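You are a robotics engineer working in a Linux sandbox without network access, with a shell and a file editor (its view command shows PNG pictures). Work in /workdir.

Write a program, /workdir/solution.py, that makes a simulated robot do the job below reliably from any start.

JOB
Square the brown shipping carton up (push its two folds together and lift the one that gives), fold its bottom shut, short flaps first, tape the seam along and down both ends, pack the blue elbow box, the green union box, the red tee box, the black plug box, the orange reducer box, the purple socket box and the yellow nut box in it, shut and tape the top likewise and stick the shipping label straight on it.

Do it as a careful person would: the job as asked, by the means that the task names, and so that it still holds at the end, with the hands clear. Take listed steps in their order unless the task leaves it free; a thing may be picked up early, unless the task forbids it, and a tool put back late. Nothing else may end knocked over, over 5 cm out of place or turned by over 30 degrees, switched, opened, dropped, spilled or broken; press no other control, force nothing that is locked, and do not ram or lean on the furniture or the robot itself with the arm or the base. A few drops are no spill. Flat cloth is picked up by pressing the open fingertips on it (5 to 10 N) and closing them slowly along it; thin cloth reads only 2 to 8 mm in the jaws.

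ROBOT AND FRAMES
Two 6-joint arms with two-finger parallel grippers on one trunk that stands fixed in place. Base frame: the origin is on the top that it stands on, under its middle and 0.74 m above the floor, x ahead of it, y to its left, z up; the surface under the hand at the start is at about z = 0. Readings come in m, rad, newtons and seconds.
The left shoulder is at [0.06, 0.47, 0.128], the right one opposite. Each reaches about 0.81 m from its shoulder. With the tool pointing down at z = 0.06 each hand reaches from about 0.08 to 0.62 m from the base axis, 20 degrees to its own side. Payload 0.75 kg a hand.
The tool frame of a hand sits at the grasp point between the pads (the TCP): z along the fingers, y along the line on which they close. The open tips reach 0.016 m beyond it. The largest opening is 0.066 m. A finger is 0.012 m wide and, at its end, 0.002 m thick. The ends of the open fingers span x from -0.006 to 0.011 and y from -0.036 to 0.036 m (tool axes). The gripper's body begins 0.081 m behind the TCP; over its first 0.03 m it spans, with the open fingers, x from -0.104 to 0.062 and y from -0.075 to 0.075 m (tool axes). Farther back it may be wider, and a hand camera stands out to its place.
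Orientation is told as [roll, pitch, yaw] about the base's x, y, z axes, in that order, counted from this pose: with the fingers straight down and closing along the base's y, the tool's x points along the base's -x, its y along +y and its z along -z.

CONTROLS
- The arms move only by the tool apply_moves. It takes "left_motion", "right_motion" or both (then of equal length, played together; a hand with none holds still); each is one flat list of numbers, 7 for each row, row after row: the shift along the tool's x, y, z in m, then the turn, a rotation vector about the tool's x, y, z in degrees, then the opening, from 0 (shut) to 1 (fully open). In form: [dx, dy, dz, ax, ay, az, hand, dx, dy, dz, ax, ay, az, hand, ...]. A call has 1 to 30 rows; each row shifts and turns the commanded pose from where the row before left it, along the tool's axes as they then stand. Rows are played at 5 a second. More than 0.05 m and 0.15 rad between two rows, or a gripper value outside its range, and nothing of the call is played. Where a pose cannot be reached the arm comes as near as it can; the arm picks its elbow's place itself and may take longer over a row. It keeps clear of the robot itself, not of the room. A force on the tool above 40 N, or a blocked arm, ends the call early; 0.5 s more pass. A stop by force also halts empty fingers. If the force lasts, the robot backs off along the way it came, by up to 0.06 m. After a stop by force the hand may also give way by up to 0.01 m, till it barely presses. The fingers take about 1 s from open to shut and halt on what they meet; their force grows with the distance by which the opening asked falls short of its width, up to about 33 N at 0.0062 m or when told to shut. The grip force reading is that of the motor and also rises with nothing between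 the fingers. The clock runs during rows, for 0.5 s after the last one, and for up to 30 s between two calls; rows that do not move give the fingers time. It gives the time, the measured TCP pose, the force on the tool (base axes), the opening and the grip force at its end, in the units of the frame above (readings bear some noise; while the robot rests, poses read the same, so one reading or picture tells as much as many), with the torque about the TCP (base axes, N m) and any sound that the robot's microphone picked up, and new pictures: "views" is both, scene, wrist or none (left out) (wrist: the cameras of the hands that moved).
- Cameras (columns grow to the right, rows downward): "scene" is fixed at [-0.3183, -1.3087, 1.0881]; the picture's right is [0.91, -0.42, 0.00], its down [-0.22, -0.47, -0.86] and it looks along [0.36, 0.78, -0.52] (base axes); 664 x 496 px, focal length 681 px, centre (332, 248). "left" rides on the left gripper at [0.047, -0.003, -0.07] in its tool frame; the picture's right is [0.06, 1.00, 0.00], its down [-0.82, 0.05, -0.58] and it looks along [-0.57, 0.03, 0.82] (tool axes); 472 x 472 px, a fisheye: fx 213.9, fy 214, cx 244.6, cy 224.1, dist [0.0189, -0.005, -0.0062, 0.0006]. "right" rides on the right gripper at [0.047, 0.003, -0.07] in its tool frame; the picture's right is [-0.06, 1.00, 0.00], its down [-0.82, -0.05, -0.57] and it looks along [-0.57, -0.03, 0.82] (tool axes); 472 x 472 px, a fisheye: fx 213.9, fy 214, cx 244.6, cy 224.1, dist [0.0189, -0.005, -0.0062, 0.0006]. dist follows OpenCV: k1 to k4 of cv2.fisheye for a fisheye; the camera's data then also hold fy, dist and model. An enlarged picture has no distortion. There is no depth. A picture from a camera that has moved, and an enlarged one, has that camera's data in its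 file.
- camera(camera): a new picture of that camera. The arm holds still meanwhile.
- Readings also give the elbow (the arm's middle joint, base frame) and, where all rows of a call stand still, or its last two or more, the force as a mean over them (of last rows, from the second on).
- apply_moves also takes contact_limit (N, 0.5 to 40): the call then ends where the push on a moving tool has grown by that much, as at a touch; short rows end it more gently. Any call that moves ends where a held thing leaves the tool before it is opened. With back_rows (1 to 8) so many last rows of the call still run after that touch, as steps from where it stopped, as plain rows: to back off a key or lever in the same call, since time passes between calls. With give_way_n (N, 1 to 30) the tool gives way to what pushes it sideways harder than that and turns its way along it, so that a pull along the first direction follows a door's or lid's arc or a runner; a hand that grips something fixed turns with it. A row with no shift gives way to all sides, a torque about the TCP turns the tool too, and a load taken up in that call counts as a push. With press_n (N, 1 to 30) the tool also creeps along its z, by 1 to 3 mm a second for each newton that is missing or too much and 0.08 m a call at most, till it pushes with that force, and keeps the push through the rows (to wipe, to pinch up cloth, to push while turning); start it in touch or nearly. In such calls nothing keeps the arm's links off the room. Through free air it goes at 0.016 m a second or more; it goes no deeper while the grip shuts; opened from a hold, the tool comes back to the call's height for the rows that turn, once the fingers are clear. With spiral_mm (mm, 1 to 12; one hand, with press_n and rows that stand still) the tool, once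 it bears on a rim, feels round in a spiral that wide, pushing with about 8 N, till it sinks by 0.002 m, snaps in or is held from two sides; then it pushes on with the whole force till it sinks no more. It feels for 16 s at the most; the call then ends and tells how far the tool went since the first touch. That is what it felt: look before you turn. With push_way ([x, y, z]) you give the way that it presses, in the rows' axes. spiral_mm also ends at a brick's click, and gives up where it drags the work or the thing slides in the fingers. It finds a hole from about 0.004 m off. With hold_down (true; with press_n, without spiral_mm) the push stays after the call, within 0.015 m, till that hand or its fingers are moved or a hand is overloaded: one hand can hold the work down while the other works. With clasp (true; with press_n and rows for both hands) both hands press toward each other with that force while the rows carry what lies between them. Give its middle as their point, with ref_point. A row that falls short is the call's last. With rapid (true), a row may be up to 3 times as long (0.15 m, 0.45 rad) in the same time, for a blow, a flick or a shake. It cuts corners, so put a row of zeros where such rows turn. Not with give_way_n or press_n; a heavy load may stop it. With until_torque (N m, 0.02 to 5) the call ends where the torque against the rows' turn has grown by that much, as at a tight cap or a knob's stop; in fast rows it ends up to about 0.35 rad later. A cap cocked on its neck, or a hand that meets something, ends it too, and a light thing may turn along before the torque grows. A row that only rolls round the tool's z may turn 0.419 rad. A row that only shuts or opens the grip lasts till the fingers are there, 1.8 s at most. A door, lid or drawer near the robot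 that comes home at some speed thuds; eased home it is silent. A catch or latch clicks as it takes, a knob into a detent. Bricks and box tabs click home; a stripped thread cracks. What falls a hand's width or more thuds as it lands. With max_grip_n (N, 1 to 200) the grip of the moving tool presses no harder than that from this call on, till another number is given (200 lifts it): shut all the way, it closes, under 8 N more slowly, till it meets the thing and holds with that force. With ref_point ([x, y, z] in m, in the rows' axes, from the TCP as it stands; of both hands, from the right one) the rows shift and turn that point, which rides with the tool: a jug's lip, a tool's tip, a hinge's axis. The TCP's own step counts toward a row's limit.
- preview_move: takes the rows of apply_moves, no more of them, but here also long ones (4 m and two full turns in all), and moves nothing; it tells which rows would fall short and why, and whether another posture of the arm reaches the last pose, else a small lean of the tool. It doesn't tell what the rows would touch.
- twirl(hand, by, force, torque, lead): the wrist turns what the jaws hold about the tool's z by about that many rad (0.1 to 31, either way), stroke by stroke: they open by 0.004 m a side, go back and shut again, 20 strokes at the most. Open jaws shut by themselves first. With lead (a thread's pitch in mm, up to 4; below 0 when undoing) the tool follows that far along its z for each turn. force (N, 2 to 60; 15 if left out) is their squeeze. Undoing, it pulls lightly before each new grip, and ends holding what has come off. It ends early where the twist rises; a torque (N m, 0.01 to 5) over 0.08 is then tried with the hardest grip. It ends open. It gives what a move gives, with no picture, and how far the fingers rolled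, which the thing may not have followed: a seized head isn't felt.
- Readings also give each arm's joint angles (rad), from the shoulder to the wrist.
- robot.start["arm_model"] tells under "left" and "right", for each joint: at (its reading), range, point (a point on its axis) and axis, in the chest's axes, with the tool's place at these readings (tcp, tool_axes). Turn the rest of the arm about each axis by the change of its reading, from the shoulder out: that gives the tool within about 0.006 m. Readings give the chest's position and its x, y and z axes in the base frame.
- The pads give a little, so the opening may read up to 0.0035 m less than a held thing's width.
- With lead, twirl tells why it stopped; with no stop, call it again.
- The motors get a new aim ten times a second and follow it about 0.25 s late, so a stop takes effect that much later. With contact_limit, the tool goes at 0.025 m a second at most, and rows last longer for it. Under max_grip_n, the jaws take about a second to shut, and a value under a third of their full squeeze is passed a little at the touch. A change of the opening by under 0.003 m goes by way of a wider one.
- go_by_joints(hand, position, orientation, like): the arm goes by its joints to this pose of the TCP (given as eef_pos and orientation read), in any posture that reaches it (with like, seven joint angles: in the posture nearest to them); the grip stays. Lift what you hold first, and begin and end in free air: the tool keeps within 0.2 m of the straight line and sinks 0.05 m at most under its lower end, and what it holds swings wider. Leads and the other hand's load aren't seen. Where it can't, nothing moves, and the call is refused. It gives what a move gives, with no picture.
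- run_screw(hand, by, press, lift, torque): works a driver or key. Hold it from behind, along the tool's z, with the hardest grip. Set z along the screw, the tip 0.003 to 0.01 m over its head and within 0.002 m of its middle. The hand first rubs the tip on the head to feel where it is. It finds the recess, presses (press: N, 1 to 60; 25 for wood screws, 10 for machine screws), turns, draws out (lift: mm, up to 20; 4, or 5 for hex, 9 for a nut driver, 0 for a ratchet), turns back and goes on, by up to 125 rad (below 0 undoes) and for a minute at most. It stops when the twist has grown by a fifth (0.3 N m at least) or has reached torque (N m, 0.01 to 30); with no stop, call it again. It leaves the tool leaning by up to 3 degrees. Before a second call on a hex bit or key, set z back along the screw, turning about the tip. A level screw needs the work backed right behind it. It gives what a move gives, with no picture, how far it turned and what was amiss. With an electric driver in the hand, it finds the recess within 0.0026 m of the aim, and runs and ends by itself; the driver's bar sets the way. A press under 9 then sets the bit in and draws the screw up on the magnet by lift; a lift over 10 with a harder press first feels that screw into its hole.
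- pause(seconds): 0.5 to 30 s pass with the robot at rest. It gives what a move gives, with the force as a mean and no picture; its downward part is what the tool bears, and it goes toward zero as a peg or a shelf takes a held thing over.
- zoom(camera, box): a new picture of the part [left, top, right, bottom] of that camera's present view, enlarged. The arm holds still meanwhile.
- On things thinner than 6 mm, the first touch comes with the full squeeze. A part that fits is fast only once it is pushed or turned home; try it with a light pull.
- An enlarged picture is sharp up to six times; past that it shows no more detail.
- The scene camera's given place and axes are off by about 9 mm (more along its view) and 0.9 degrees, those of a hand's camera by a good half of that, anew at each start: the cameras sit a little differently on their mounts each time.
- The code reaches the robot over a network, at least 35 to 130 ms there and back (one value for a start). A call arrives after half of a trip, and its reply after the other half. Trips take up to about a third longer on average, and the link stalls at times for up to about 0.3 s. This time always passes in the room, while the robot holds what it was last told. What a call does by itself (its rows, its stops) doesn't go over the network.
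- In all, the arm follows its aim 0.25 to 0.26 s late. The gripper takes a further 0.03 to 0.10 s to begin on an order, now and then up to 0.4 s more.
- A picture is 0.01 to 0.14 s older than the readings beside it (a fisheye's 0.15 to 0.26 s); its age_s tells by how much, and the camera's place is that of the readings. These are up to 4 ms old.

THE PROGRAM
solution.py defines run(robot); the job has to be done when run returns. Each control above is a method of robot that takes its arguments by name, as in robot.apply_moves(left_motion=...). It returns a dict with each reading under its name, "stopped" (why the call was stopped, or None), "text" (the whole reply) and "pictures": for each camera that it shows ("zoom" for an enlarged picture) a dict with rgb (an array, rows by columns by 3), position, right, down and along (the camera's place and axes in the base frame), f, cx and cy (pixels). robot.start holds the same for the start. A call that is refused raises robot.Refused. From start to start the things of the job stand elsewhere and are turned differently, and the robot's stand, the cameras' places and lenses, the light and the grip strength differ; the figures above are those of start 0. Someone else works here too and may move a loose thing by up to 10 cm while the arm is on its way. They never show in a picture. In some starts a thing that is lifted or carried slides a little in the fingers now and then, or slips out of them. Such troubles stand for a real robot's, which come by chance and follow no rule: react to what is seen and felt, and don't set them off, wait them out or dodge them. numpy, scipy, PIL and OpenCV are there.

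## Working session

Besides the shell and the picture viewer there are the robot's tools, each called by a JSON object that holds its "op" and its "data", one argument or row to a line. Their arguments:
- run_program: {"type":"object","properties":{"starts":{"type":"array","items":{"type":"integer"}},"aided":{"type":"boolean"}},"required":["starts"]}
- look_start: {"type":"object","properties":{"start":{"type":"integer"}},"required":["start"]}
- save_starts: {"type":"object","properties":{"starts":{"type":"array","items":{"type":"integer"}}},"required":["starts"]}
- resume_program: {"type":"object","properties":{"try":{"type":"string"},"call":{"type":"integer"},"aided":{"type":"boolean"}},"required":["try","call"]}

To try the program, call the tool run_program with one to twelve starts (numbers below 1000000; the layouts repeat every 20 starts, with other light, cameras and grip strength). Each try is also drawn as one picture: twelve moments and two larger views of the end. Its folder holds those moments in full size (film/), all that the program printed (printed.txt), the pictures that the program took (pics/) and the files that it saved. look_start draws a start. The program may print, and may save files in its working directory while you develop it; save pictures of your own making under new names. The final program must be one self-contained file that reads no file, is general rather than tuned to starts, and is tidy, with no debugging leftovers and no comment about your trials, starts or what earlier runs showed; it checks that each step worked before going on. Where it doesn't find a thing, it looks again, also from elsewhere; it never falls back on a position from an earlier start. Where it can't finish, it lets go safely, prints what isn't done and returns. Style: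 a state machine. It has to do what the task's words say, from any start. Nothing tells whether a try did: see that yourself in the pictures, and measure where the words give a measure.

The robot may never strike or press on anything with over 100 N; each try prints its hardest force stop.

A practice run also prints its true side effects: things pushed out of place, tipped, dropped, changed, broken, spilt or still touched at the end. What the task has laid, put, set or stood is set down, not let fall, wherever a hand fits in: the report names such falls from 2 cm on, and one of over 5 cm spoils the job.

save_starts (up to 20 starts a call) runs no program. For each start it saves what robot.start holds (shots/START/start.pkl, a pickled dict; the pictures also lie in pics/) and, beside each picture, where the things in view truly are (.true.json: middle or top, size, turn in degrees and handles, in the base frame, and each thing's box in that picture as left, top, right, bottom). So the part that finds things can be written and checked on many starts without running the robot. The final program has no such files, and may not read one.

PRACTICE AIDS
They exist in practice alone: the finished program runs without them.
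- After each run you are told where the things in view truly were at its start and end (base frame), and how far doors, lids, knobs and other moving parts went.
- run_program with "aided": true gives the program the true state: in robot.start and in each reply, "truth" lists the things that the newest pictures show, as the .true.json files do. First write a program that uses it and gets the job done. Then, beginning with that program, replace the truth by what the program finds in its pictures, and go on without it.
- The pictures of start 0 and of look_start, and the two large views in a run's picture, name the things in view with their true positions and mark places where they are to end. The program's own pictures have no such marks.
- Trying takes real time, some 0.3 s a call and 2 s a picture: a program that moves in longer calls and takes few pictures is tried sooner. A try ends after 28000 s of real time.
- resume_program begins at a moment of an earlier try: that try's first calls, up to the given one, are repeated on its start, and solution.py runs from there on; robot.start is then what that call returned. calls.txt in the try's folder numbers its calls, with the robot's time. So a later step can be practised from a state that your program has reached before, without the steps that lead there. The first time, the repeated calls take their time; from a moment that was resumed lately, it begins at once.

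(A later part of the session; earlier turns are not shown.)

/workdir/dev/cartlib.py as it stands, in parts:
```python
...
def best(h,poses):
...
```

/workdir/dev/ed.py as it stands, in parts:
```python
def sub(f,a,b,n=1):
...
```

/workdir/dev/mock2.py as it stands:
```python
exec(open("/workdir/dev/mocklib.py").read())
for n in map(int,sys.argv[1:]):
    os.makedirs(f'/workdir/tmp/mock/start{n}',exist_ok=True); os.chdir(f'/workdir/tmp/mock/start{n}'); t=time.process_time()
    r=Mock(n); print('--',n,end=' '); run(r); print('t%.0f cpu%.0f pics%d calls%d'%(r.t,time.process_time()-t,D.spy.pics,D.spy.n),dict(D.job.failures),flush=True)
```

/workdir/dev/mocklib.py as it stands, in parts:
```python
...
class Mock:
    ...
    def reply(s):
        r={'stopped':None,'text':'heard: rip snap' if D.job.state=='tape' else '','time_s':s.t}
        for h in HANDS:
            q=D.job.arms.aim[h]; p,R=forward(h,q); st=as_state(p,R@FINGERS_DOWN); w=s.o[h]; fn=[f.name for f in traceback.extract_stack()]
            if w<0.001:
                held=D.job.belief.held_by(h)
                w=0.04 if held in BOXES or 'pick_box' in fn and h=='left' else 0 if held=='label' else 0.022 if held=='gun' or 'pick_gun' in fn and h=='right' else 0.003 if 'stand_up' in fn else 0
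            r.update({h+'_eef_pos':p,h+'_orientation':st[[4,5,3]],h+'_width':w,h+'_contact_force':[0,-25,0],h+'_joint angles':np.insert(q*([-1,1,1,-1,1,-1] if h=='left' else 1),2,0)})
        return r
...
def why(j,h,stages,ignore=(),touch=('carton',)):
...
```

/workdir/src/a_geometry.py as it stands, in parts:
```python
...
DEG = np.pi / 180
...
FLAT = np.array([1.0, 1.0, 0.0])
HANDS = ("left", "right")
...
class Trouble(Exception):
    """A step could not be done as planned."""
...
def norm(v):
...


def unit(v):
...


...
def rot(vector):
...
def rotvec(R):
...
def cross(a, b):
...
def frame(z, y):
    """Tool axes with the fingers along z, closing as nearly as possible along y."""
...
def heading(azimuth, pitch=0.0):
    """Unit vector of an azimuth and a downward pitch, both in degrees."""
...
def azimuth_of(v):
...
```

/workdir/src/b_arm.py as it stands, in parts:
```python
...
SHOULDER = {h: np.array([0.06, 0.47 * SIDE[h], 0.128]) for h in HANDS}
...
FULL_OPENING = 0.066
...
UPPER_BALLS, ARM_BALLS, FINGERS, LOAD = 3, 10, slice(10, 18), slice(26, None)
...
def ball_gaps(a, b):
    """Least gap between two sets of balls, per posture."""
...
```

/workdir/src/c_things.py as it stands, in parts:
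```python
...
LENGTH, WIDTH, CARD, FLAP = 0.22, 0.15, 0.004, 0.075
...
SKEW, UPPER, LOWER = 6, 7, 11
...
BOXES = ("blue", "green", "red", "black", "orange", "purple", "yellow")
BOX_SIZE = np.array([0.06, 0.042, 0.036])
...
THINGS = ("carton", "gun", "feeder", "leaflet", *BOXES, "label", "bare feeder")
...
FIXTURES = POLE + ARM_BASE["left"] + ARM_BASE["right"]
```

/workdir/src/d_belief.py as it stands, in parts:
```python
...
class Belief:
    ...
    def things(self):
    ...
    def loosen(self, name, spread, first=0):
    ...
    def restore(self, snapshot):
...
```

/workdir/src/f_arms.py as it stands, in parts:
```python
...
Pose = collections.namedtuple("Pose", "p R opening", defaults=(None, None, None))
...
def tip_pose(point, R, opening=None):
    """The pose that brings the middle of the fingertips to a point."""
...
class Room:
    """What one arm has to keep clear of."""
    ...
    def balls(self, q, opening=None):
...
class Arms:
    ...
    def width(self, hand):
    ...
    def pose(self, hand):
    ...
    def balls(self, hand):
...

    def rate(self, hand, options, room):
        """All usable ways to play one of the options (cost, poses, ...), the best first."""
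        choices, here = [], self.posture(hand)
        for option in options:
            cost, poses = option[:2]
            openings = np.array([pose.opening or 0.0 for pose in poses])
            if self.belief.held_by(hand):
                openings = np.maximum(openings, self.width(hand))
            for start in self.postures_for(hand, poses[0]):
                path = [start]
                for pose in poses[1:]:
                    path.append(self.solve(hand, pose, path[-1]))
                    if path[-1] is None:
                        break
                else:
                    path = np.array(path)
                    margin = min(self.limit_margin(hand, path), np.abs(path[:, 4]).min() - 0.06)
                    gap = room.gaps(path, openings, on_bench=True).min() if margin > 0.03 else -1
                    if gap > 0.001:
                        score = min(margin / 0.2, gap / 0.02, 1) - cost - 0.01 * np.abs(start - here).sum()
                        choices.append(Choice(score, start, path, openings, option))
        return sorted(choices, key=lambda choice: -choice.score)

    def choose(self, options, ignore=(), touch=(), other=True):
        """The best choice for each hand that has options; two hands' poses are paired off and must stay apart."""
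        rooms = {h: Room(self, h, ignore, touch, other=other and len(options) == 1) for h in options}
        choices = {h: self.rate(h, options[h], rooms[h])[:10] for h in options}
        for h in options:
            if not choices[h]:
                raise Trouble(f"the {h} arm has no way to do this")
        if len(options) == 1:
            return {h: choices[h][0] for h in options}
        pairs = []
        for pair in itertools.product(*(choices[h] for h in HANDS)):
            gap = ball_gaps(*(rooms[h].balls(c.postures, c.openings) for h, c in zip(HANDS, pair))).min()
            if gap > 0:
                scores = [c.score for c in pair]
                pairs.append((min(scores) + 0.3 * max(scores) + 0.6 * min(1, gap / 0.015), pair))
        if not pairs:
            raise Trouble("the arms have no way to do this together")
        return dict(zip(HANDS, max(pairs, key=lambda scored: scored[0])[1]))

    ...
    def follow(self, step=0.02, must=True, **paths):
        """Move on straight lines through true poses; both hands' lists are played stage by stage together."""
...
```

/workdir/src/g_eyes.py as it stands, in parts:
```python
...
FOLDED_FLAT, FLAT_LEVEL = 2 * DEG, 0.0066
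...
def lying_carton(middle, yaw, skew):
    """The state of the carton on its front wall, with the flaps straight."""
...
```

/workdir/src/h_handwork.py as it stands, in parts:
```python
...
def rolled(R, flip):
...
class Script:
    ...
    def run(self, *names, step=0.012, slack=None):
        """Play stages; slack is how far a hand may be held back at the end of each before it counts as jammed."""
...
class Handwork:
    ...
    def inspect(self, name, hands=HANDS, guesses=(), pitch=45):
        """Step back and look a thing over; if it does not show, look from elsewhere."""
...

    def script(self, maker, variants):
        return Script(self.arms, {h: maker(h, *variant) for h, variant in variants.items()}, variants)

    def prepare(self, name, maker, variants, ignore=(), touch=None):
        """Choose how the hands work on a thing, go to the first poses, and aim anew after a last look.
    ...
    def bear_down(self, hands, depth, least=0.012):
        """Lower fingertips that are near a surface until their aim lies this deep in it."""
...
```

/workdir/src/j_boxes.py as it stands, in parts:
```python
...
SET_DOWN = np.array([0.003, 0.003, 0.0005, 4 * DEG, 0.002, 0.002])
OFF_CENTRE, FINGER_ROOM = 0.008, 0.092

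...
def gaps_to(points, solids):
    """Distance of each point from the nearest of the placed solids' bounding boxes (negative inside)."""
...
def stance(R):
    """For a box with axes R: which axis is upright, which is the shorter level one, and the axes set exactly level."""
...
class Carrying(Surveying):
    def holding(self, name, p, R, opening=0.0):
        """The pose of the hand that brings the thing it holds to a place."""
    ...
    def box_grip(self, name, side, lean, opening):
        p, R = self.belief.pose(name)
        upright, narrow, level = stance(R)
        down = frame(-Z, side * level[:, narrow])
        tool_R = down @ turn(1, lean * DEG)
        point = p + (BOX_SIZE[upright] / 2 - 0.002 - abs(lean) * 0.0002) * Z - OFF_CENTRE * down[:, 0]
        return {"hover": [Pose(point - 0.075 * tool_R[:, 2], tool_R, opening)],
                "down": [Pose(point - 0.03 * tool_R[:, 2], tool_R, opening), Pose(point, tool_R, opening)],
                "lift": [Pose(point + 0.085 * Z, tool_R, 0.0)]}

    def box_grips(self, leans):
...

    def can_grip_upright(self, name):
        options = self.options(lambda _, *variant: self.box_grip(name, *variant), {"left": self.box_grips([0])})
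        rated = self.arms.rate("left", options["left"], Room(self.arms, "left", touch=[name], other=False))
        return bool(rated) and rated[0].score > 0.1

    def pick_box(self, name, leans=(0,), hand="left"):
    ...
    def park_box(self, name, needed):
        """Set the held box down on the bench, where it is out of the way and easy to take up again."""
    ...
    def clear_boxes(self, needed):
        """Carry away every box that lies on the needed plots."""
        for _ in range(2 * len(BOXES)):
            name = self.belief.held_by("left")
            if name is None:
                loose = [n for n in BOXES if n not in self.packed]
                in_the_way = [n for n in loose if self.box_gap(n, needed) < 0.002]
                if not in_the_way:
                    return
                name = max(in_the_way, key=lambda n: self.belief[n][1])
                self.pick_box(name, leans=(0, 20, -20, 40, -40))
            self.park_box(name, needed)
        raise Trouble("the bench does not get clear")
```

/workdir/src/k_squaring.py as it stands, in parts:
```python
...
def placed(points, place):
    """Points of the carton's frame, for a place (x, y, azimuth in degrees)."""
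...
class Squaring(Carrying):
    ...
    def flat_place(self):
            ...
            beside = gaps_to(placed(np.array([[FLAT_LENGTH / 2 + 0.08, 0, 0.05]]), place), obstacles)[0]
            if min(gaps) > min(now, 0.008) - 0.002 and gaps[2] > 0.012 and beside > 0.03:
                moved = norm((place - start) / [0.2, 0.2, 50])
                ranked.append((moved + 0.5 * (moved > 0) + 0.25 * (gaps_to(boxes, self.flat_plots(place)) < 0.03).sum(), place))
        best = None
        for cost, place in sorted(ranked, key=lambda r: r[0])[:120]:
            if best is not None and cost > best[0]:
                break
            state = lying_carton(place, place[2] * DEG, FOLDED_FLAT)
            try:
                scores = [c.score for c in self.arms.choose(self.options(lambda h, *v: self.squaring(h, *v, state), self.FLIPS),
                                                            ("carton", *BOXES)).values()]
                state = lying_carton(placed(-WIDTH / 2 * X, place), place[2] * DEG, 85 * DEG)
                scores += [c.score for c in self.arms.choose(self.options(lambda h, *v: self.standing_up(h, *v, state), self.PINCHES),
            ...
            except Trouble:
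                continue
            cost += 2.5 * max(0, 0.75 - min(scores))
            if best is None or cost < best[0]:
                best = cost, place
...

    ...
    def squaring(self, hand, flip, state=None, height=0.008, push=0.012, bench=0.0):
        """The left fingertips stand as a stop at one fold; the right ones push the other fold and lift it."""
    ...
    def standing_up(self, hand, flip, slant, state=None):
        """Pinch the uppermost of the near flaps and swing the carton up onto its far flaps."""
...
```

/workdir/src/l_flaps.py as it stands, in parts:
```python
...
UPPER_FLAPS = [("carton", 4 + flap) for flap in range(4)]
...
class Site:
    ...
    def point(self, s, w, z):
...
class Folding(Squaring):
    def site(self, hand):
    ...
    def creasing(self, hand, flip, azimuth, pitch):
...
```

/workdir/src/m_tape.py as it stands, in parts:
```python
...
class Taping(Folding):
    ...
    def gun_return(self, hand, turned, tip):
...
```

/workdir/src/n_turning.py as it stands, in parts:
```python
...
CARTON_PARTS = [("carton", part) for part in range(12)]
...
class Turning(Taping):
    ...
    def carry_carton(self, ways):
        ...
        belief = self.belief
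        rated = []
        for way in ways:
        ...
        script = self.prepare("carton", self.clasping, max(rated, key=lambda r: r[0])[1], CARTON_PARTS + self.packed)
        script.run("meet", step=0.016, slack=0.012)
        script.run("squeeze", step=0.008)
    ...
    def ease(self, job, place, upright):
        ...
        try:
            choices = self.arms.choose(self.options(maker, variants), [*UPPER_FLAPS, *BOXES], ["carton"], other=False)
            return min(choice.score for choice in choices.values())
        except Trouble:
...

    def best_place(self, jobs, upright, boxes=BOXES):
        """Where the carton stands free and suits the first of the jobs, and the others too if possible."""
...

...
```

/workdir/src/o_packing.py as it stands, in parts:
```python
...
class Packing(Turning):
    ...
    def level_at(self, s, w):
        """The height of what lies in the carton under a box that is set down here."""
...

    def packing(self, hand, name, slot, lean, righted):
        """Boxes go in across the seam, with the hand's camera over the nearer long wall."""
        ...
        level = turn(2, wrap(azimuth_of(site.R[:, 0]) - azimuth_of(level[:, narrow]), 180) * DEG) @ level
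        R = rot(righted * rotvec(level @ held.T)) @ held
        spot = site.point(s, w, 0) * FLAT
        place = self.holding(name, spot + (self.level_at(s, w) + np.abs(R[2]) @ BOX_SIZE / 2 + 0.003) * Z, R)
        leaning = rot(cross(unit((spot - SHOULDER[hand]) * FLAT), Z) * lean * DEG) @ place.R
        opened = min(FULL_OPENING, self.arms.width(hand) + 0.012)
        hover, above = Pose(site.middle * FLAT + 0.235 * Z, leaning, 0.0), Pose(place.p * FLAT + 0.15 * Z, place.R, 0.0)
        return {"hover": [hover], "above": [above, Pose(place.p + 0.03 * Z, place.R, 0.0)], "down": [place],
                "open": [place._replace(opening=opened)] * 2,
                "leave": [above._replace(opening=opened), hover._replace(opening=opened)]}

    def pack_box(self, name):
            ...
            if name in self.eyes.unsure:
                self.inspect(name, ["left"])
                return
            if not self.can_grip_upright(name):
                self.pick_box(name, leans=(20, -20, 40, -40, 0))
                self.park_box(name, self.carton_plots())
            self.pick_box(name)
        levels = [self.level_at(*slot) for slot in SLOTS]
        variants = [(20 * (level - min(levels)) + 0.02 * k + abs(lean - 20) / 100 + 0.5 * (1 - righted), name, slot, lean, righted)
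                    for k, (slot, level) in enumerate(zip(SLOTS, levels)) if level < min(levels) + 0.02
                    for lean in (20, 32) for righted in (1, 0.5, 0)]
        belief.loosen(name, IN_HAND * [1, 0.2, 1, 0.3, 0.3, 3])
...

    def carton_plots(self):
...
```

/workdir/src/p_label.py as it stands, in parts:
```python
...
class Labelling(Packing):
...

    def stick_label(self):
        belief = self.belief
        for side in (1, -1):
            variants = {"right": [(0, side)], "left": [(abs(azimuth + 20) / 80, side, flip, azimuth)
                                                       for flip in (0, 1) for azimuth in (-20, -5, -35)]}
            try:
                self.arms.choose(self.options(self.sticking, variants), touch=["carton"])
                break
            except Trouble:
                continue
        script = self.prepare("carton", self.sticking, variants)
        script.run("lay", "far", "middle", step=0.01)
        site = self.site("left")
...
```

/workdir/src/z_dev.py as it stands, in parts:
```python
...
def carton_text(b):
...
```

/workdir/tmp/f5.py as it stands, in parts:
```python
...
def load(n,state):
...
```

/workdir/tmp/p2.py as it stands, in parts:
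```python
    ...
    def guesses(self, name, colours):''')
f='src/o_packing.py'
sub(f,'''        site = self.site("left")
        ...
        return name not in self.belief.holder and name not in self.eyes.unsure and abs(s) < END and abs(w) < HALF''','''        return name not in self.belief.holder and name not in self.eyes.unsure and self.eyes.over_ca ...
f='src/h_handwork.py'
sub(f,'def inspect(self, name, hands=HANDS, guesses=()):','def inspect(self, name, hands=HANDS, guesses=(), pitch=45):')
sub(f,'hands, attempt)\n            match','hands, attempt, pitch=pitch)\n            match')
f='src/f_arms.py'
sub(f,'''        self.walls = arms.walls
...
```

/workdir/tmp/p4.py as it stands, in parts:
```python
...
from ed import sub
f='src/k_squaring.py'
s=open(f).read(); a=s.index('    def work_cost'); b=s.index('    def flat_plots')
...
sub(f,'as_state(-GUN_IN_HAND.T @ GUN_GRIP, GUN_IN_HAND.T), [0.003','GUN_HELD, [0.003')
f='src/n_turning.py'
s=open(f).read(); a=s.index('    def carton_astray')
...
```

```bash
cd /workdir; cat > tmp/p5.py <<'EOF'
import sys; sys.path.insert(0,'dev')
from ed import sub
f='src/j_boxes.py'
sub(f,'''    def can_grip_upright(self, name):
        options = self.options(lambda _, *variant: self.box_grip(name, *variant), {"left": self.box_grips([0])})
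        rated = self.arms.rate("left", options["left"], Room(self.arms, "left", touch=[name], other=False))
        return bool(rated) and rated[0].score > 0.1
''','''    def can_grip(self, name, leans=(0,)):
        options = self.options(lambda _, *variant: self.box_grip(name, *variant), {"left": self.box_grips(leans)})
        return bool(self.arms.rate("left", options["left"], Room(self.arms, "left", touch=[name], other=False), least=0.004))

    def box_dragging(self, hand, name, shift, flip, azimuth, pitch):
        p, R = self.belief.pose(name)
        tool_R = rolled(frame(heading(azimuth, pitch), heading(azimuth + 90)), flip)
        top = p + BOX_SIZE[stance(R)[0]] / 2 * Z - 0.006 * unit(shift)

        def at(share, z):
            return tip_pose(top + share * shift + z * Z, tool_R, 0.018)

        return {"hover": [at(0, 0.045)], "down": [at(0, 0.015), at(0, 0.002)], "drag": [at(1, 0.002)], "leave": [at(1, 0.05)]}

    def drag_box(self, name):
        """Draw a box that cannot be gripped where it lies out into the open, with the fingertips on its top."""
        arms, belief = self.arms, self.belief
        p = belief.pose(name)[0]
        solids = belief.solids([n for n in belief.things() if n in THINGS and n != name]) + FIXTURES
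        shifts = []
        for length, azimuth in itertools.product((0.05, 0.08, 0.11, 0.15), range(0, 360, 20)):
            shift = length * heading(azimuth)
            gaps, reach = gaps_to(p + np.linspace(0, 1, 6)[:, None] * shift, solids), norm((p + shift - SHOULDER["left"]) * FLAT)
            if gaps.min() > min(gaps[0], 0.04) - 0.002:
                shifts.append((length + 4 * max(0, abs(reach - 0.37) - 0.14) + 8 * max(0, 0.06 - gaps[-1]), shift))
        variants = [(2 * cost + abs(pitch - 60) / 150, name, shift, flip, azimuth, pitch)
                    for cost, shift in sorted(shifts, key=lambda s: s[0])[:3]
                    for flip in (0, 1) for azimuth in range(0, 360, 30) for pitch in (70, 55, 42)]
        if not variants:
            raise Trouble(f"the {name} box is hemmed in")
        script = self.prepare(name, self.box_dragging, {"left": variants})
        script.run("down")
        self.bear_down(["left"], 0.003)
        shift = script.variants["left"][1]
        belief.loosen(name, [0.01, 0.01, 0, 15 * DEG])
        belief[name][:3] += shift
        arms.follow(step=0.008, left=[Pose(arms.pose("left").p + shift)])
        script.run("leave", step=0.02)
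        self.eyes.tumbled.add(name)
        self.inspect(name, ["left"], pitch=70)

    def take_box_aside(self, name, needed):
        """Move a box to where it is out of the way and can be gripped from straight above."""
        if name not in self.belief.holder:
            if not self.can_grip(name, LEANS):
                return self.drag_box(name)
            self.pick_box(name, LEANS)
        self.park_box(name, needed)
''')
sub(f,'''                self.pick_box(name, leans=(0, 20, -20, 40, -40))
            self.park_box(name, needed)''','''            self.take_box_aside(name, needed)''')
sub(f,'OFF_CENTRE, FINGER_ROOM = 0.008, 0.092','OFF_CENTRE, FINGER_ROOM, LEANS = 0.008, 0.092, (0, 20, -20, 38, -38)')
sub(f,'"lift": [Pose(point + 0.085 * Z, tool_R, 0.0)]}','"lift": [Pose(point + 0.06 * Z, tool_R, 0.0)]}')
sub(f,'point - 0.075 * tool_R[:, 2]','point - 0.06 * tool_R[:, 2]')
f='src/f_arms.py'
sub(f,'def rate(self, hand, options, room):','def rate(self, hand, options, room, least=0.001):'); sub(f,'if gap > 0.001:','if gap > least:')
sub(f,'''            gap = ball_gaps(*(rooms[h].balls(c.postures, c.openings) for h, c in zip(HANDS, pair))).min()
''','''            gap = ball_gaps(*(rooms[h].balls(c.postures, c.openings)[:, solid] for h, c in zip(HANDS, pair))).min()
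''')
sub(f,'        pairs = []\n','        pairs, solid = [], slice(LOAD.start if "label" in self.belief.holder else None)\n')
f='src/o_packing.py'
sub(f,'''            if not self.can_grip_upright(name):
                self.pick_box(name, leans=(20, -20, 40, -40, 0))
                self.park_box(name, self.carton_plots())
''','''            if not self.can_grip(name):
                return self.take_box_aside(name, self.carton_plots())
''')
sub(f,'''                self.inspect(name, ["left"])
                return
''','''                return self.inspect(name, ["left"])
''')
sub(f,'def packing(self, hand, name, slot, lean, righted):','def packing(self, hand, name, slot, lean, righted):')
s=open(f).read(); a=s.index('        R = rot(righted'); b=s.index('        return {"hover": [hover]')
s=s[:a]+'''        spot = site.point(s, w, 0) * FLAT
        outward = cross(unit((spot - SHOULDER[hand]) * FLAT), Z) * DEG
        R = rot(lean * outward) @ rot(righted * rotvec(level @ held.T)) @ held
        place = self.holding(name, spot + (self.level_at(s, w) + np.abs(R[2]) @ BOX_SIZE / 2 + 0.003) * Z, R)
        opened = min(FULL_OPENING, self.arms.width(hand) + 0.012)
        hover = Pose(site.middle * FLAT + 0.235 * Z, rot((22 + lean / 2) * outward) @ place.R, 0.0)
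        above = Pose(place.p * FLAT + 0.145 * Z, rot((4 + lean / 2) * outward) @ place.R, 0.0)
'''+s[b:]
s=s.replace('abs(lean - 20) / 100','lean / 30').replace('for lean in (20, 32)','for lean in (0, 5, 10, 15)')
open(f,'w').write(s)
f='src/p_label.py'
sub(f,'''    def stick_label(self):
        belief = self.belief
        for side in (1, -1):
            variants = {"right": [(0, side)], "left": [(abs(azimuth + 20) / 80, side, flip, azimuth)
                                                       for flip in (0, 1) for azimuth in (-20, -5, -35)]}
            try:
                self.arms.choose(self.options(self.sticking, variants), touch=["carton"])
                break
            except Trouble:
                continue
        script = self.prepare("carton", self.sticking, variants)
''','''    def stick_label(self):
        belief = self.belief
        variants = self.easiest(self.sticking, [
            {"right": [(0.1 * (side < 0), side)],
             "left": [(abs(azimuth + 20) / 80, side, flip, azimuth) for flip in (0, 1) for azimuth in (-20, -5, -35)]}
            for side in (1, -1)], touch=["carton"])
        script = self.prepare("carton", self.sticking, variants)
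        side = script.variants["right"][0]
''')
f='src/n_turning.py'
s=open(f).read(); a=s.index('        rated = []'); b=s.index('        script.run("meet", step=0.016')
s=s[:a]+'''        ignore = CARTON_PARTS + self.packed
        variants = self.easiest(self.clasping, [dict.fromkeys(HANDS, [
            (abs(slant) / 200, flip, slant, way) for flip in (0, 1) for slant in (0, 20, -20, 35, -35, 50, -50)]) for way in ways], ignore)
        script = self.prepare("carton", self.clasping, variants, ignore)
'''+s[b:]
open(f,'w').write(s)
sub('src/h_handwork.py','''    def script(self, maker, variants):''','''    def score(self, maker, variants, ignore=(), touch=()):
        """How well the best of the variants suits the arms; -1 if none does."""
        try:
            return min(choice.score for choice in self.arms.choose(self.options(maker, variants), ignore, touch, False).values())
        except Trouble:
            return -1

    def easiest(self, maker, alternatives, ignore=(), touch=()):
        return max(alternatives, key=lambda variants: self.score(maker, variants, ignore, touch))

    def script(self, maker, variants):''')
s=open(f).read(); a=s.index('        try:\n            choices = self.arms.choose(self.options(maker, variants), [*UPPER'); b=s.index('    def best_place')
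s=s[:a]+'''        score = self.score(maker, variants, [*UPPER_FLAPS, *BOXES], ["carton"])
        belief.restore(before)
        belief.holder = holder
        return score

'''+s[b:]
open(f,'w').write(s)
f='src/k_squaring.py'
s=open(f).read(); a=s.index('            state = lying_carton(place, place[2] * DEG, FOLDED_FLAT)'); b=s.index('            if best is None or cost < best[0]')
s=s[:a]+'''            flat = lying_carton(place, place[2] * DEG, FOLDED_FLAT)
            opened = lying_carton(placed(-WIDTH / 2 * X, place), place[2] * DEG, 85 * DEG)
            score = self.score(lambda h, *v: self.squaring(h, *v, flat), self.FLIPS, ("carton", *BOXES))
            if score > 0:
                score = min(score, self.score(lambda h, *v: self.standing_up(h, *v, opened), self.PINCHES, ("carton", *BOXES)))
            if score < 0:
                continue
            cost += 2.5 * max(0, 0.75 - score)
'''+s[b:]
open(f,'w').write(s)
sub('dev/mocklib.py',"w=0.04 if held","w=0.04 if held")
EOF
python3 tmp/p5.py; ./build.sh dev; (timeout 575 python3 dev/mock2.py 0 2 4 6 8 10 12 14 16 18 > tmp/ma.txt 2>&1 &  timeout 575 python3 dev/mock2.py 1 3 5 7 9 11 13 15 17 19 > tmp/mb.txt 2>&1; wait); cat tmp/ma.txt tmp/mb.txt | uniq | cut -c1-160
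```

```text
3098 solution.py
-- 0 t765 cpu23 pics166 calls300 {}
-- 2 t777 cpu21 pics166 calls302 {}
-- 4 t736 cpu21 pics149 calls275 {}
-- 6 t754 cpu20 pics156 calls284 {}
-- 8 t761 cpu24 pics161 calls290 {}
-- 10 t749 cpu21 pics156 calls284 {}
-- 12 t780 cpu29 pics165 calls301 {}
-- 14 t780 cpu20 pics166 calls301 {}
-- 16 t743 cpu73 pics156 calls281 {}
-- 18 t772 cpu21 pics161 calls291 {}
-- 1 t799 cpu31 pics171 calls309 {}
-- 3 t757 cpu24 pics161 calls292 {}
-- 5 t769 cpu24 pics165 calls298 {}
-- 7 t755 cpu24 pics161 calls293 {}
-- 9 t740 cpu18 pics156 calls281 {}
-- 11 t758 cpu25 pics161 calls291 {}
-- 13 t782 cpu21 pics166 calls301 {}
-- 15 fold (bottom): the left arm has no way to do this
fold (bottom): the left arm has no way to do this
Not done: fold
t197 cpu11 pics39 calls83 {'fold (bottom)': 5}
-- 17 t770 cpu19 pics155 calls286 {}
-- 19 return_gun (bottom): the right arm has no way to do this
return_gun (bottom): the right arm has no way to do this
Not done: return_gun
t272 cpu7 pics51 calls104 {'return_gun (bottom)': 5}
```

```bash
cd /workdir; for n in 15 19; do grep -m1 TROUBLE tmp/mock/start$n/log.txt | cut -c1-200; done; cat > tmp/f6.py <<'EOF'
exec(open("/workdir/tmp/f5.py").read())
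j=load(15,'fold'); print(carton_text(j.belief))
for f in (0,1):
  for az in (0,-20): print('  ',why(j,'left',j.creasing('left',f,az,45),UPPER_FLAPS))
j=load(19,'return_gun'); print(j.gun_home[0],azimuth_of(j.gun_home[1][:,0]))
for t in (0,4,-4,8,-8,13,-13): print('  ',t,why(j,'right',j.gun_return('right',t,40),(),()),'//',why(j,'right',j.gun_return('right',t,-40),(),()))
EOF
python3 tmp/f6.py; grep "go r" tmp/mock/start19/log.txt | tail -3; grep -h -A3 "== take_gun" tmp/mock/start{0,1,2,3,5,6}/log.txt | grep "go r.*40\]" | cut -c1-90 | head -6
```

```text
#83 t197 TROUBLE choose:241 < prepare:152 < crease_short:80 < fold_next:173 < do_fold:40 :: the left arm has no way to do this
#104 t272 TROUBLE choose:241 < put_gun_back:56 < do_return_gun:57 :: the right arm has no way to do this
carton [310   0 126] [-62   0   0] sk80 up[0 0 0 0]
   m0.38 j6@press1 g-32@leave3 | m-0.06 j3@leave2 g-32@leave3
   m0.54 j6@press1 g-14@leave3 | m0.39 j3@leave3 g-14@leave3
   m-0.05 j5@leave2 g-36@leave3 | m-0.06 j3@leave2 g-36@leave3
   m0.53 j6@press1 g-17@leave3 | m0.40 j3@leave3 g-17@leave3
[ 0.465 -0.364  0.029] 20.0
   0 m0.02 j5@down2 g-5@hover0 | lost@down1 // lost@down1 | m-0.18 j4@hover0 g-2@leave0
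   4 m-0.02 j4@hover0 g-5@hover0 | lost@down1 // lost@down1 | m-0.14 j4@hover0 g-1@leave0
   -4 m-0.04 j5@down2 g-5@hover0 | lost@down1 // lost@down1 | m-0.23 j4@hover0 g-3@leave0
   8 m-0.06 j4@hover0 g-3@hover0 | lost@down1 // lost@down1 | m-0.10 j4@hover0 g1@leave0
   -8 lost@down1 | lost@down1 // m-0.08 j5@leave0 g-4@hover0 | m-0.27 j4@hover0 g-4@hover0
   13 m-0.10 j4@hover0 g0@hover0 | lost@down1 // lost@down1 | m-0.04 j4@hover0 g5@leave0
   -13 lost@down1 | m-0.21 j4@hover0 g-1@leave0 // m-0.01 j5@down2 g-4@hover0 | lost@down1
#81 t205   go r 0.96  q[ 0.3 -0.6  2.2 -0.   1.   0. ]
#83 t210   go r -0.06 [8, 40] q[ 0.3  0.5  1.2 -0.1  1.8  2.9]
#110 t254   go r 0.33 [0, -40] q[ 0.1  0.2  1.8  0.1  1.6 -2.8]
#249 t609   go r 0.33 [0, -40] q[ 0.1  0.2  1.8  0.1  1.6 -2.8]
#111 t270   go r 0.29 [-8, -40] q[-0.1  0.2  1.7  0.1  1.6 -2.9]
#259 t643   go r 0.39 [-4, -40] q[-0.1  0.2  1.7  0.1  1.6 -2.9]
#101 t252   go r 0.63 [0, 40] q[ 0.1  0.1  1.9 -0.1  1.6  2.9]
#251 t623   go r 0.71 [0, 40] q[ 0.1  0.1  1.9 -0.1  1.6  2.9]
```

```bash
cd /workdir; ls; wc -l src/*.py; cat build.sh; cat tmp/cfg.json
```

```text
__pycache__
build.sh
dev
pics
runs
shots
solution.py
src
start0
tmp
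   100 src/a_geometry.py
   117 src/b_arm.py
   170 src/c_things.py
   160 src/d_belief.py
   385 src/e_view.py
   404 src/f_arms.py
   193 src/g_eyes.py
   183 src/h_handwork.py
    83 src/i_survey.py
   209 src/j_boxes.py
   238 src/k_squaring.py
   177 src/l_flaps.py
   124 src/m_tape.py
   104 src/n_turning.py
    61 src/o_packing.py
    77 src/p_label.py
   143 src/y_job.py
   169 src/z_dev.py
  3097 total
#!/bin/bash
# build.sh [dev]
cd /workdir
if [ "$1" = dev ]; then (echo "import os; os.environ['OPENBLAS_NUM_THREADS']='1'"; cat src/[a-z]_*.py) > solution.py; else cat src/[a-y]_*.py > solution.py; fi
python3 -m py_compile solution.py && wc -l solution.py
{"truth":0,"snap":[]}
```

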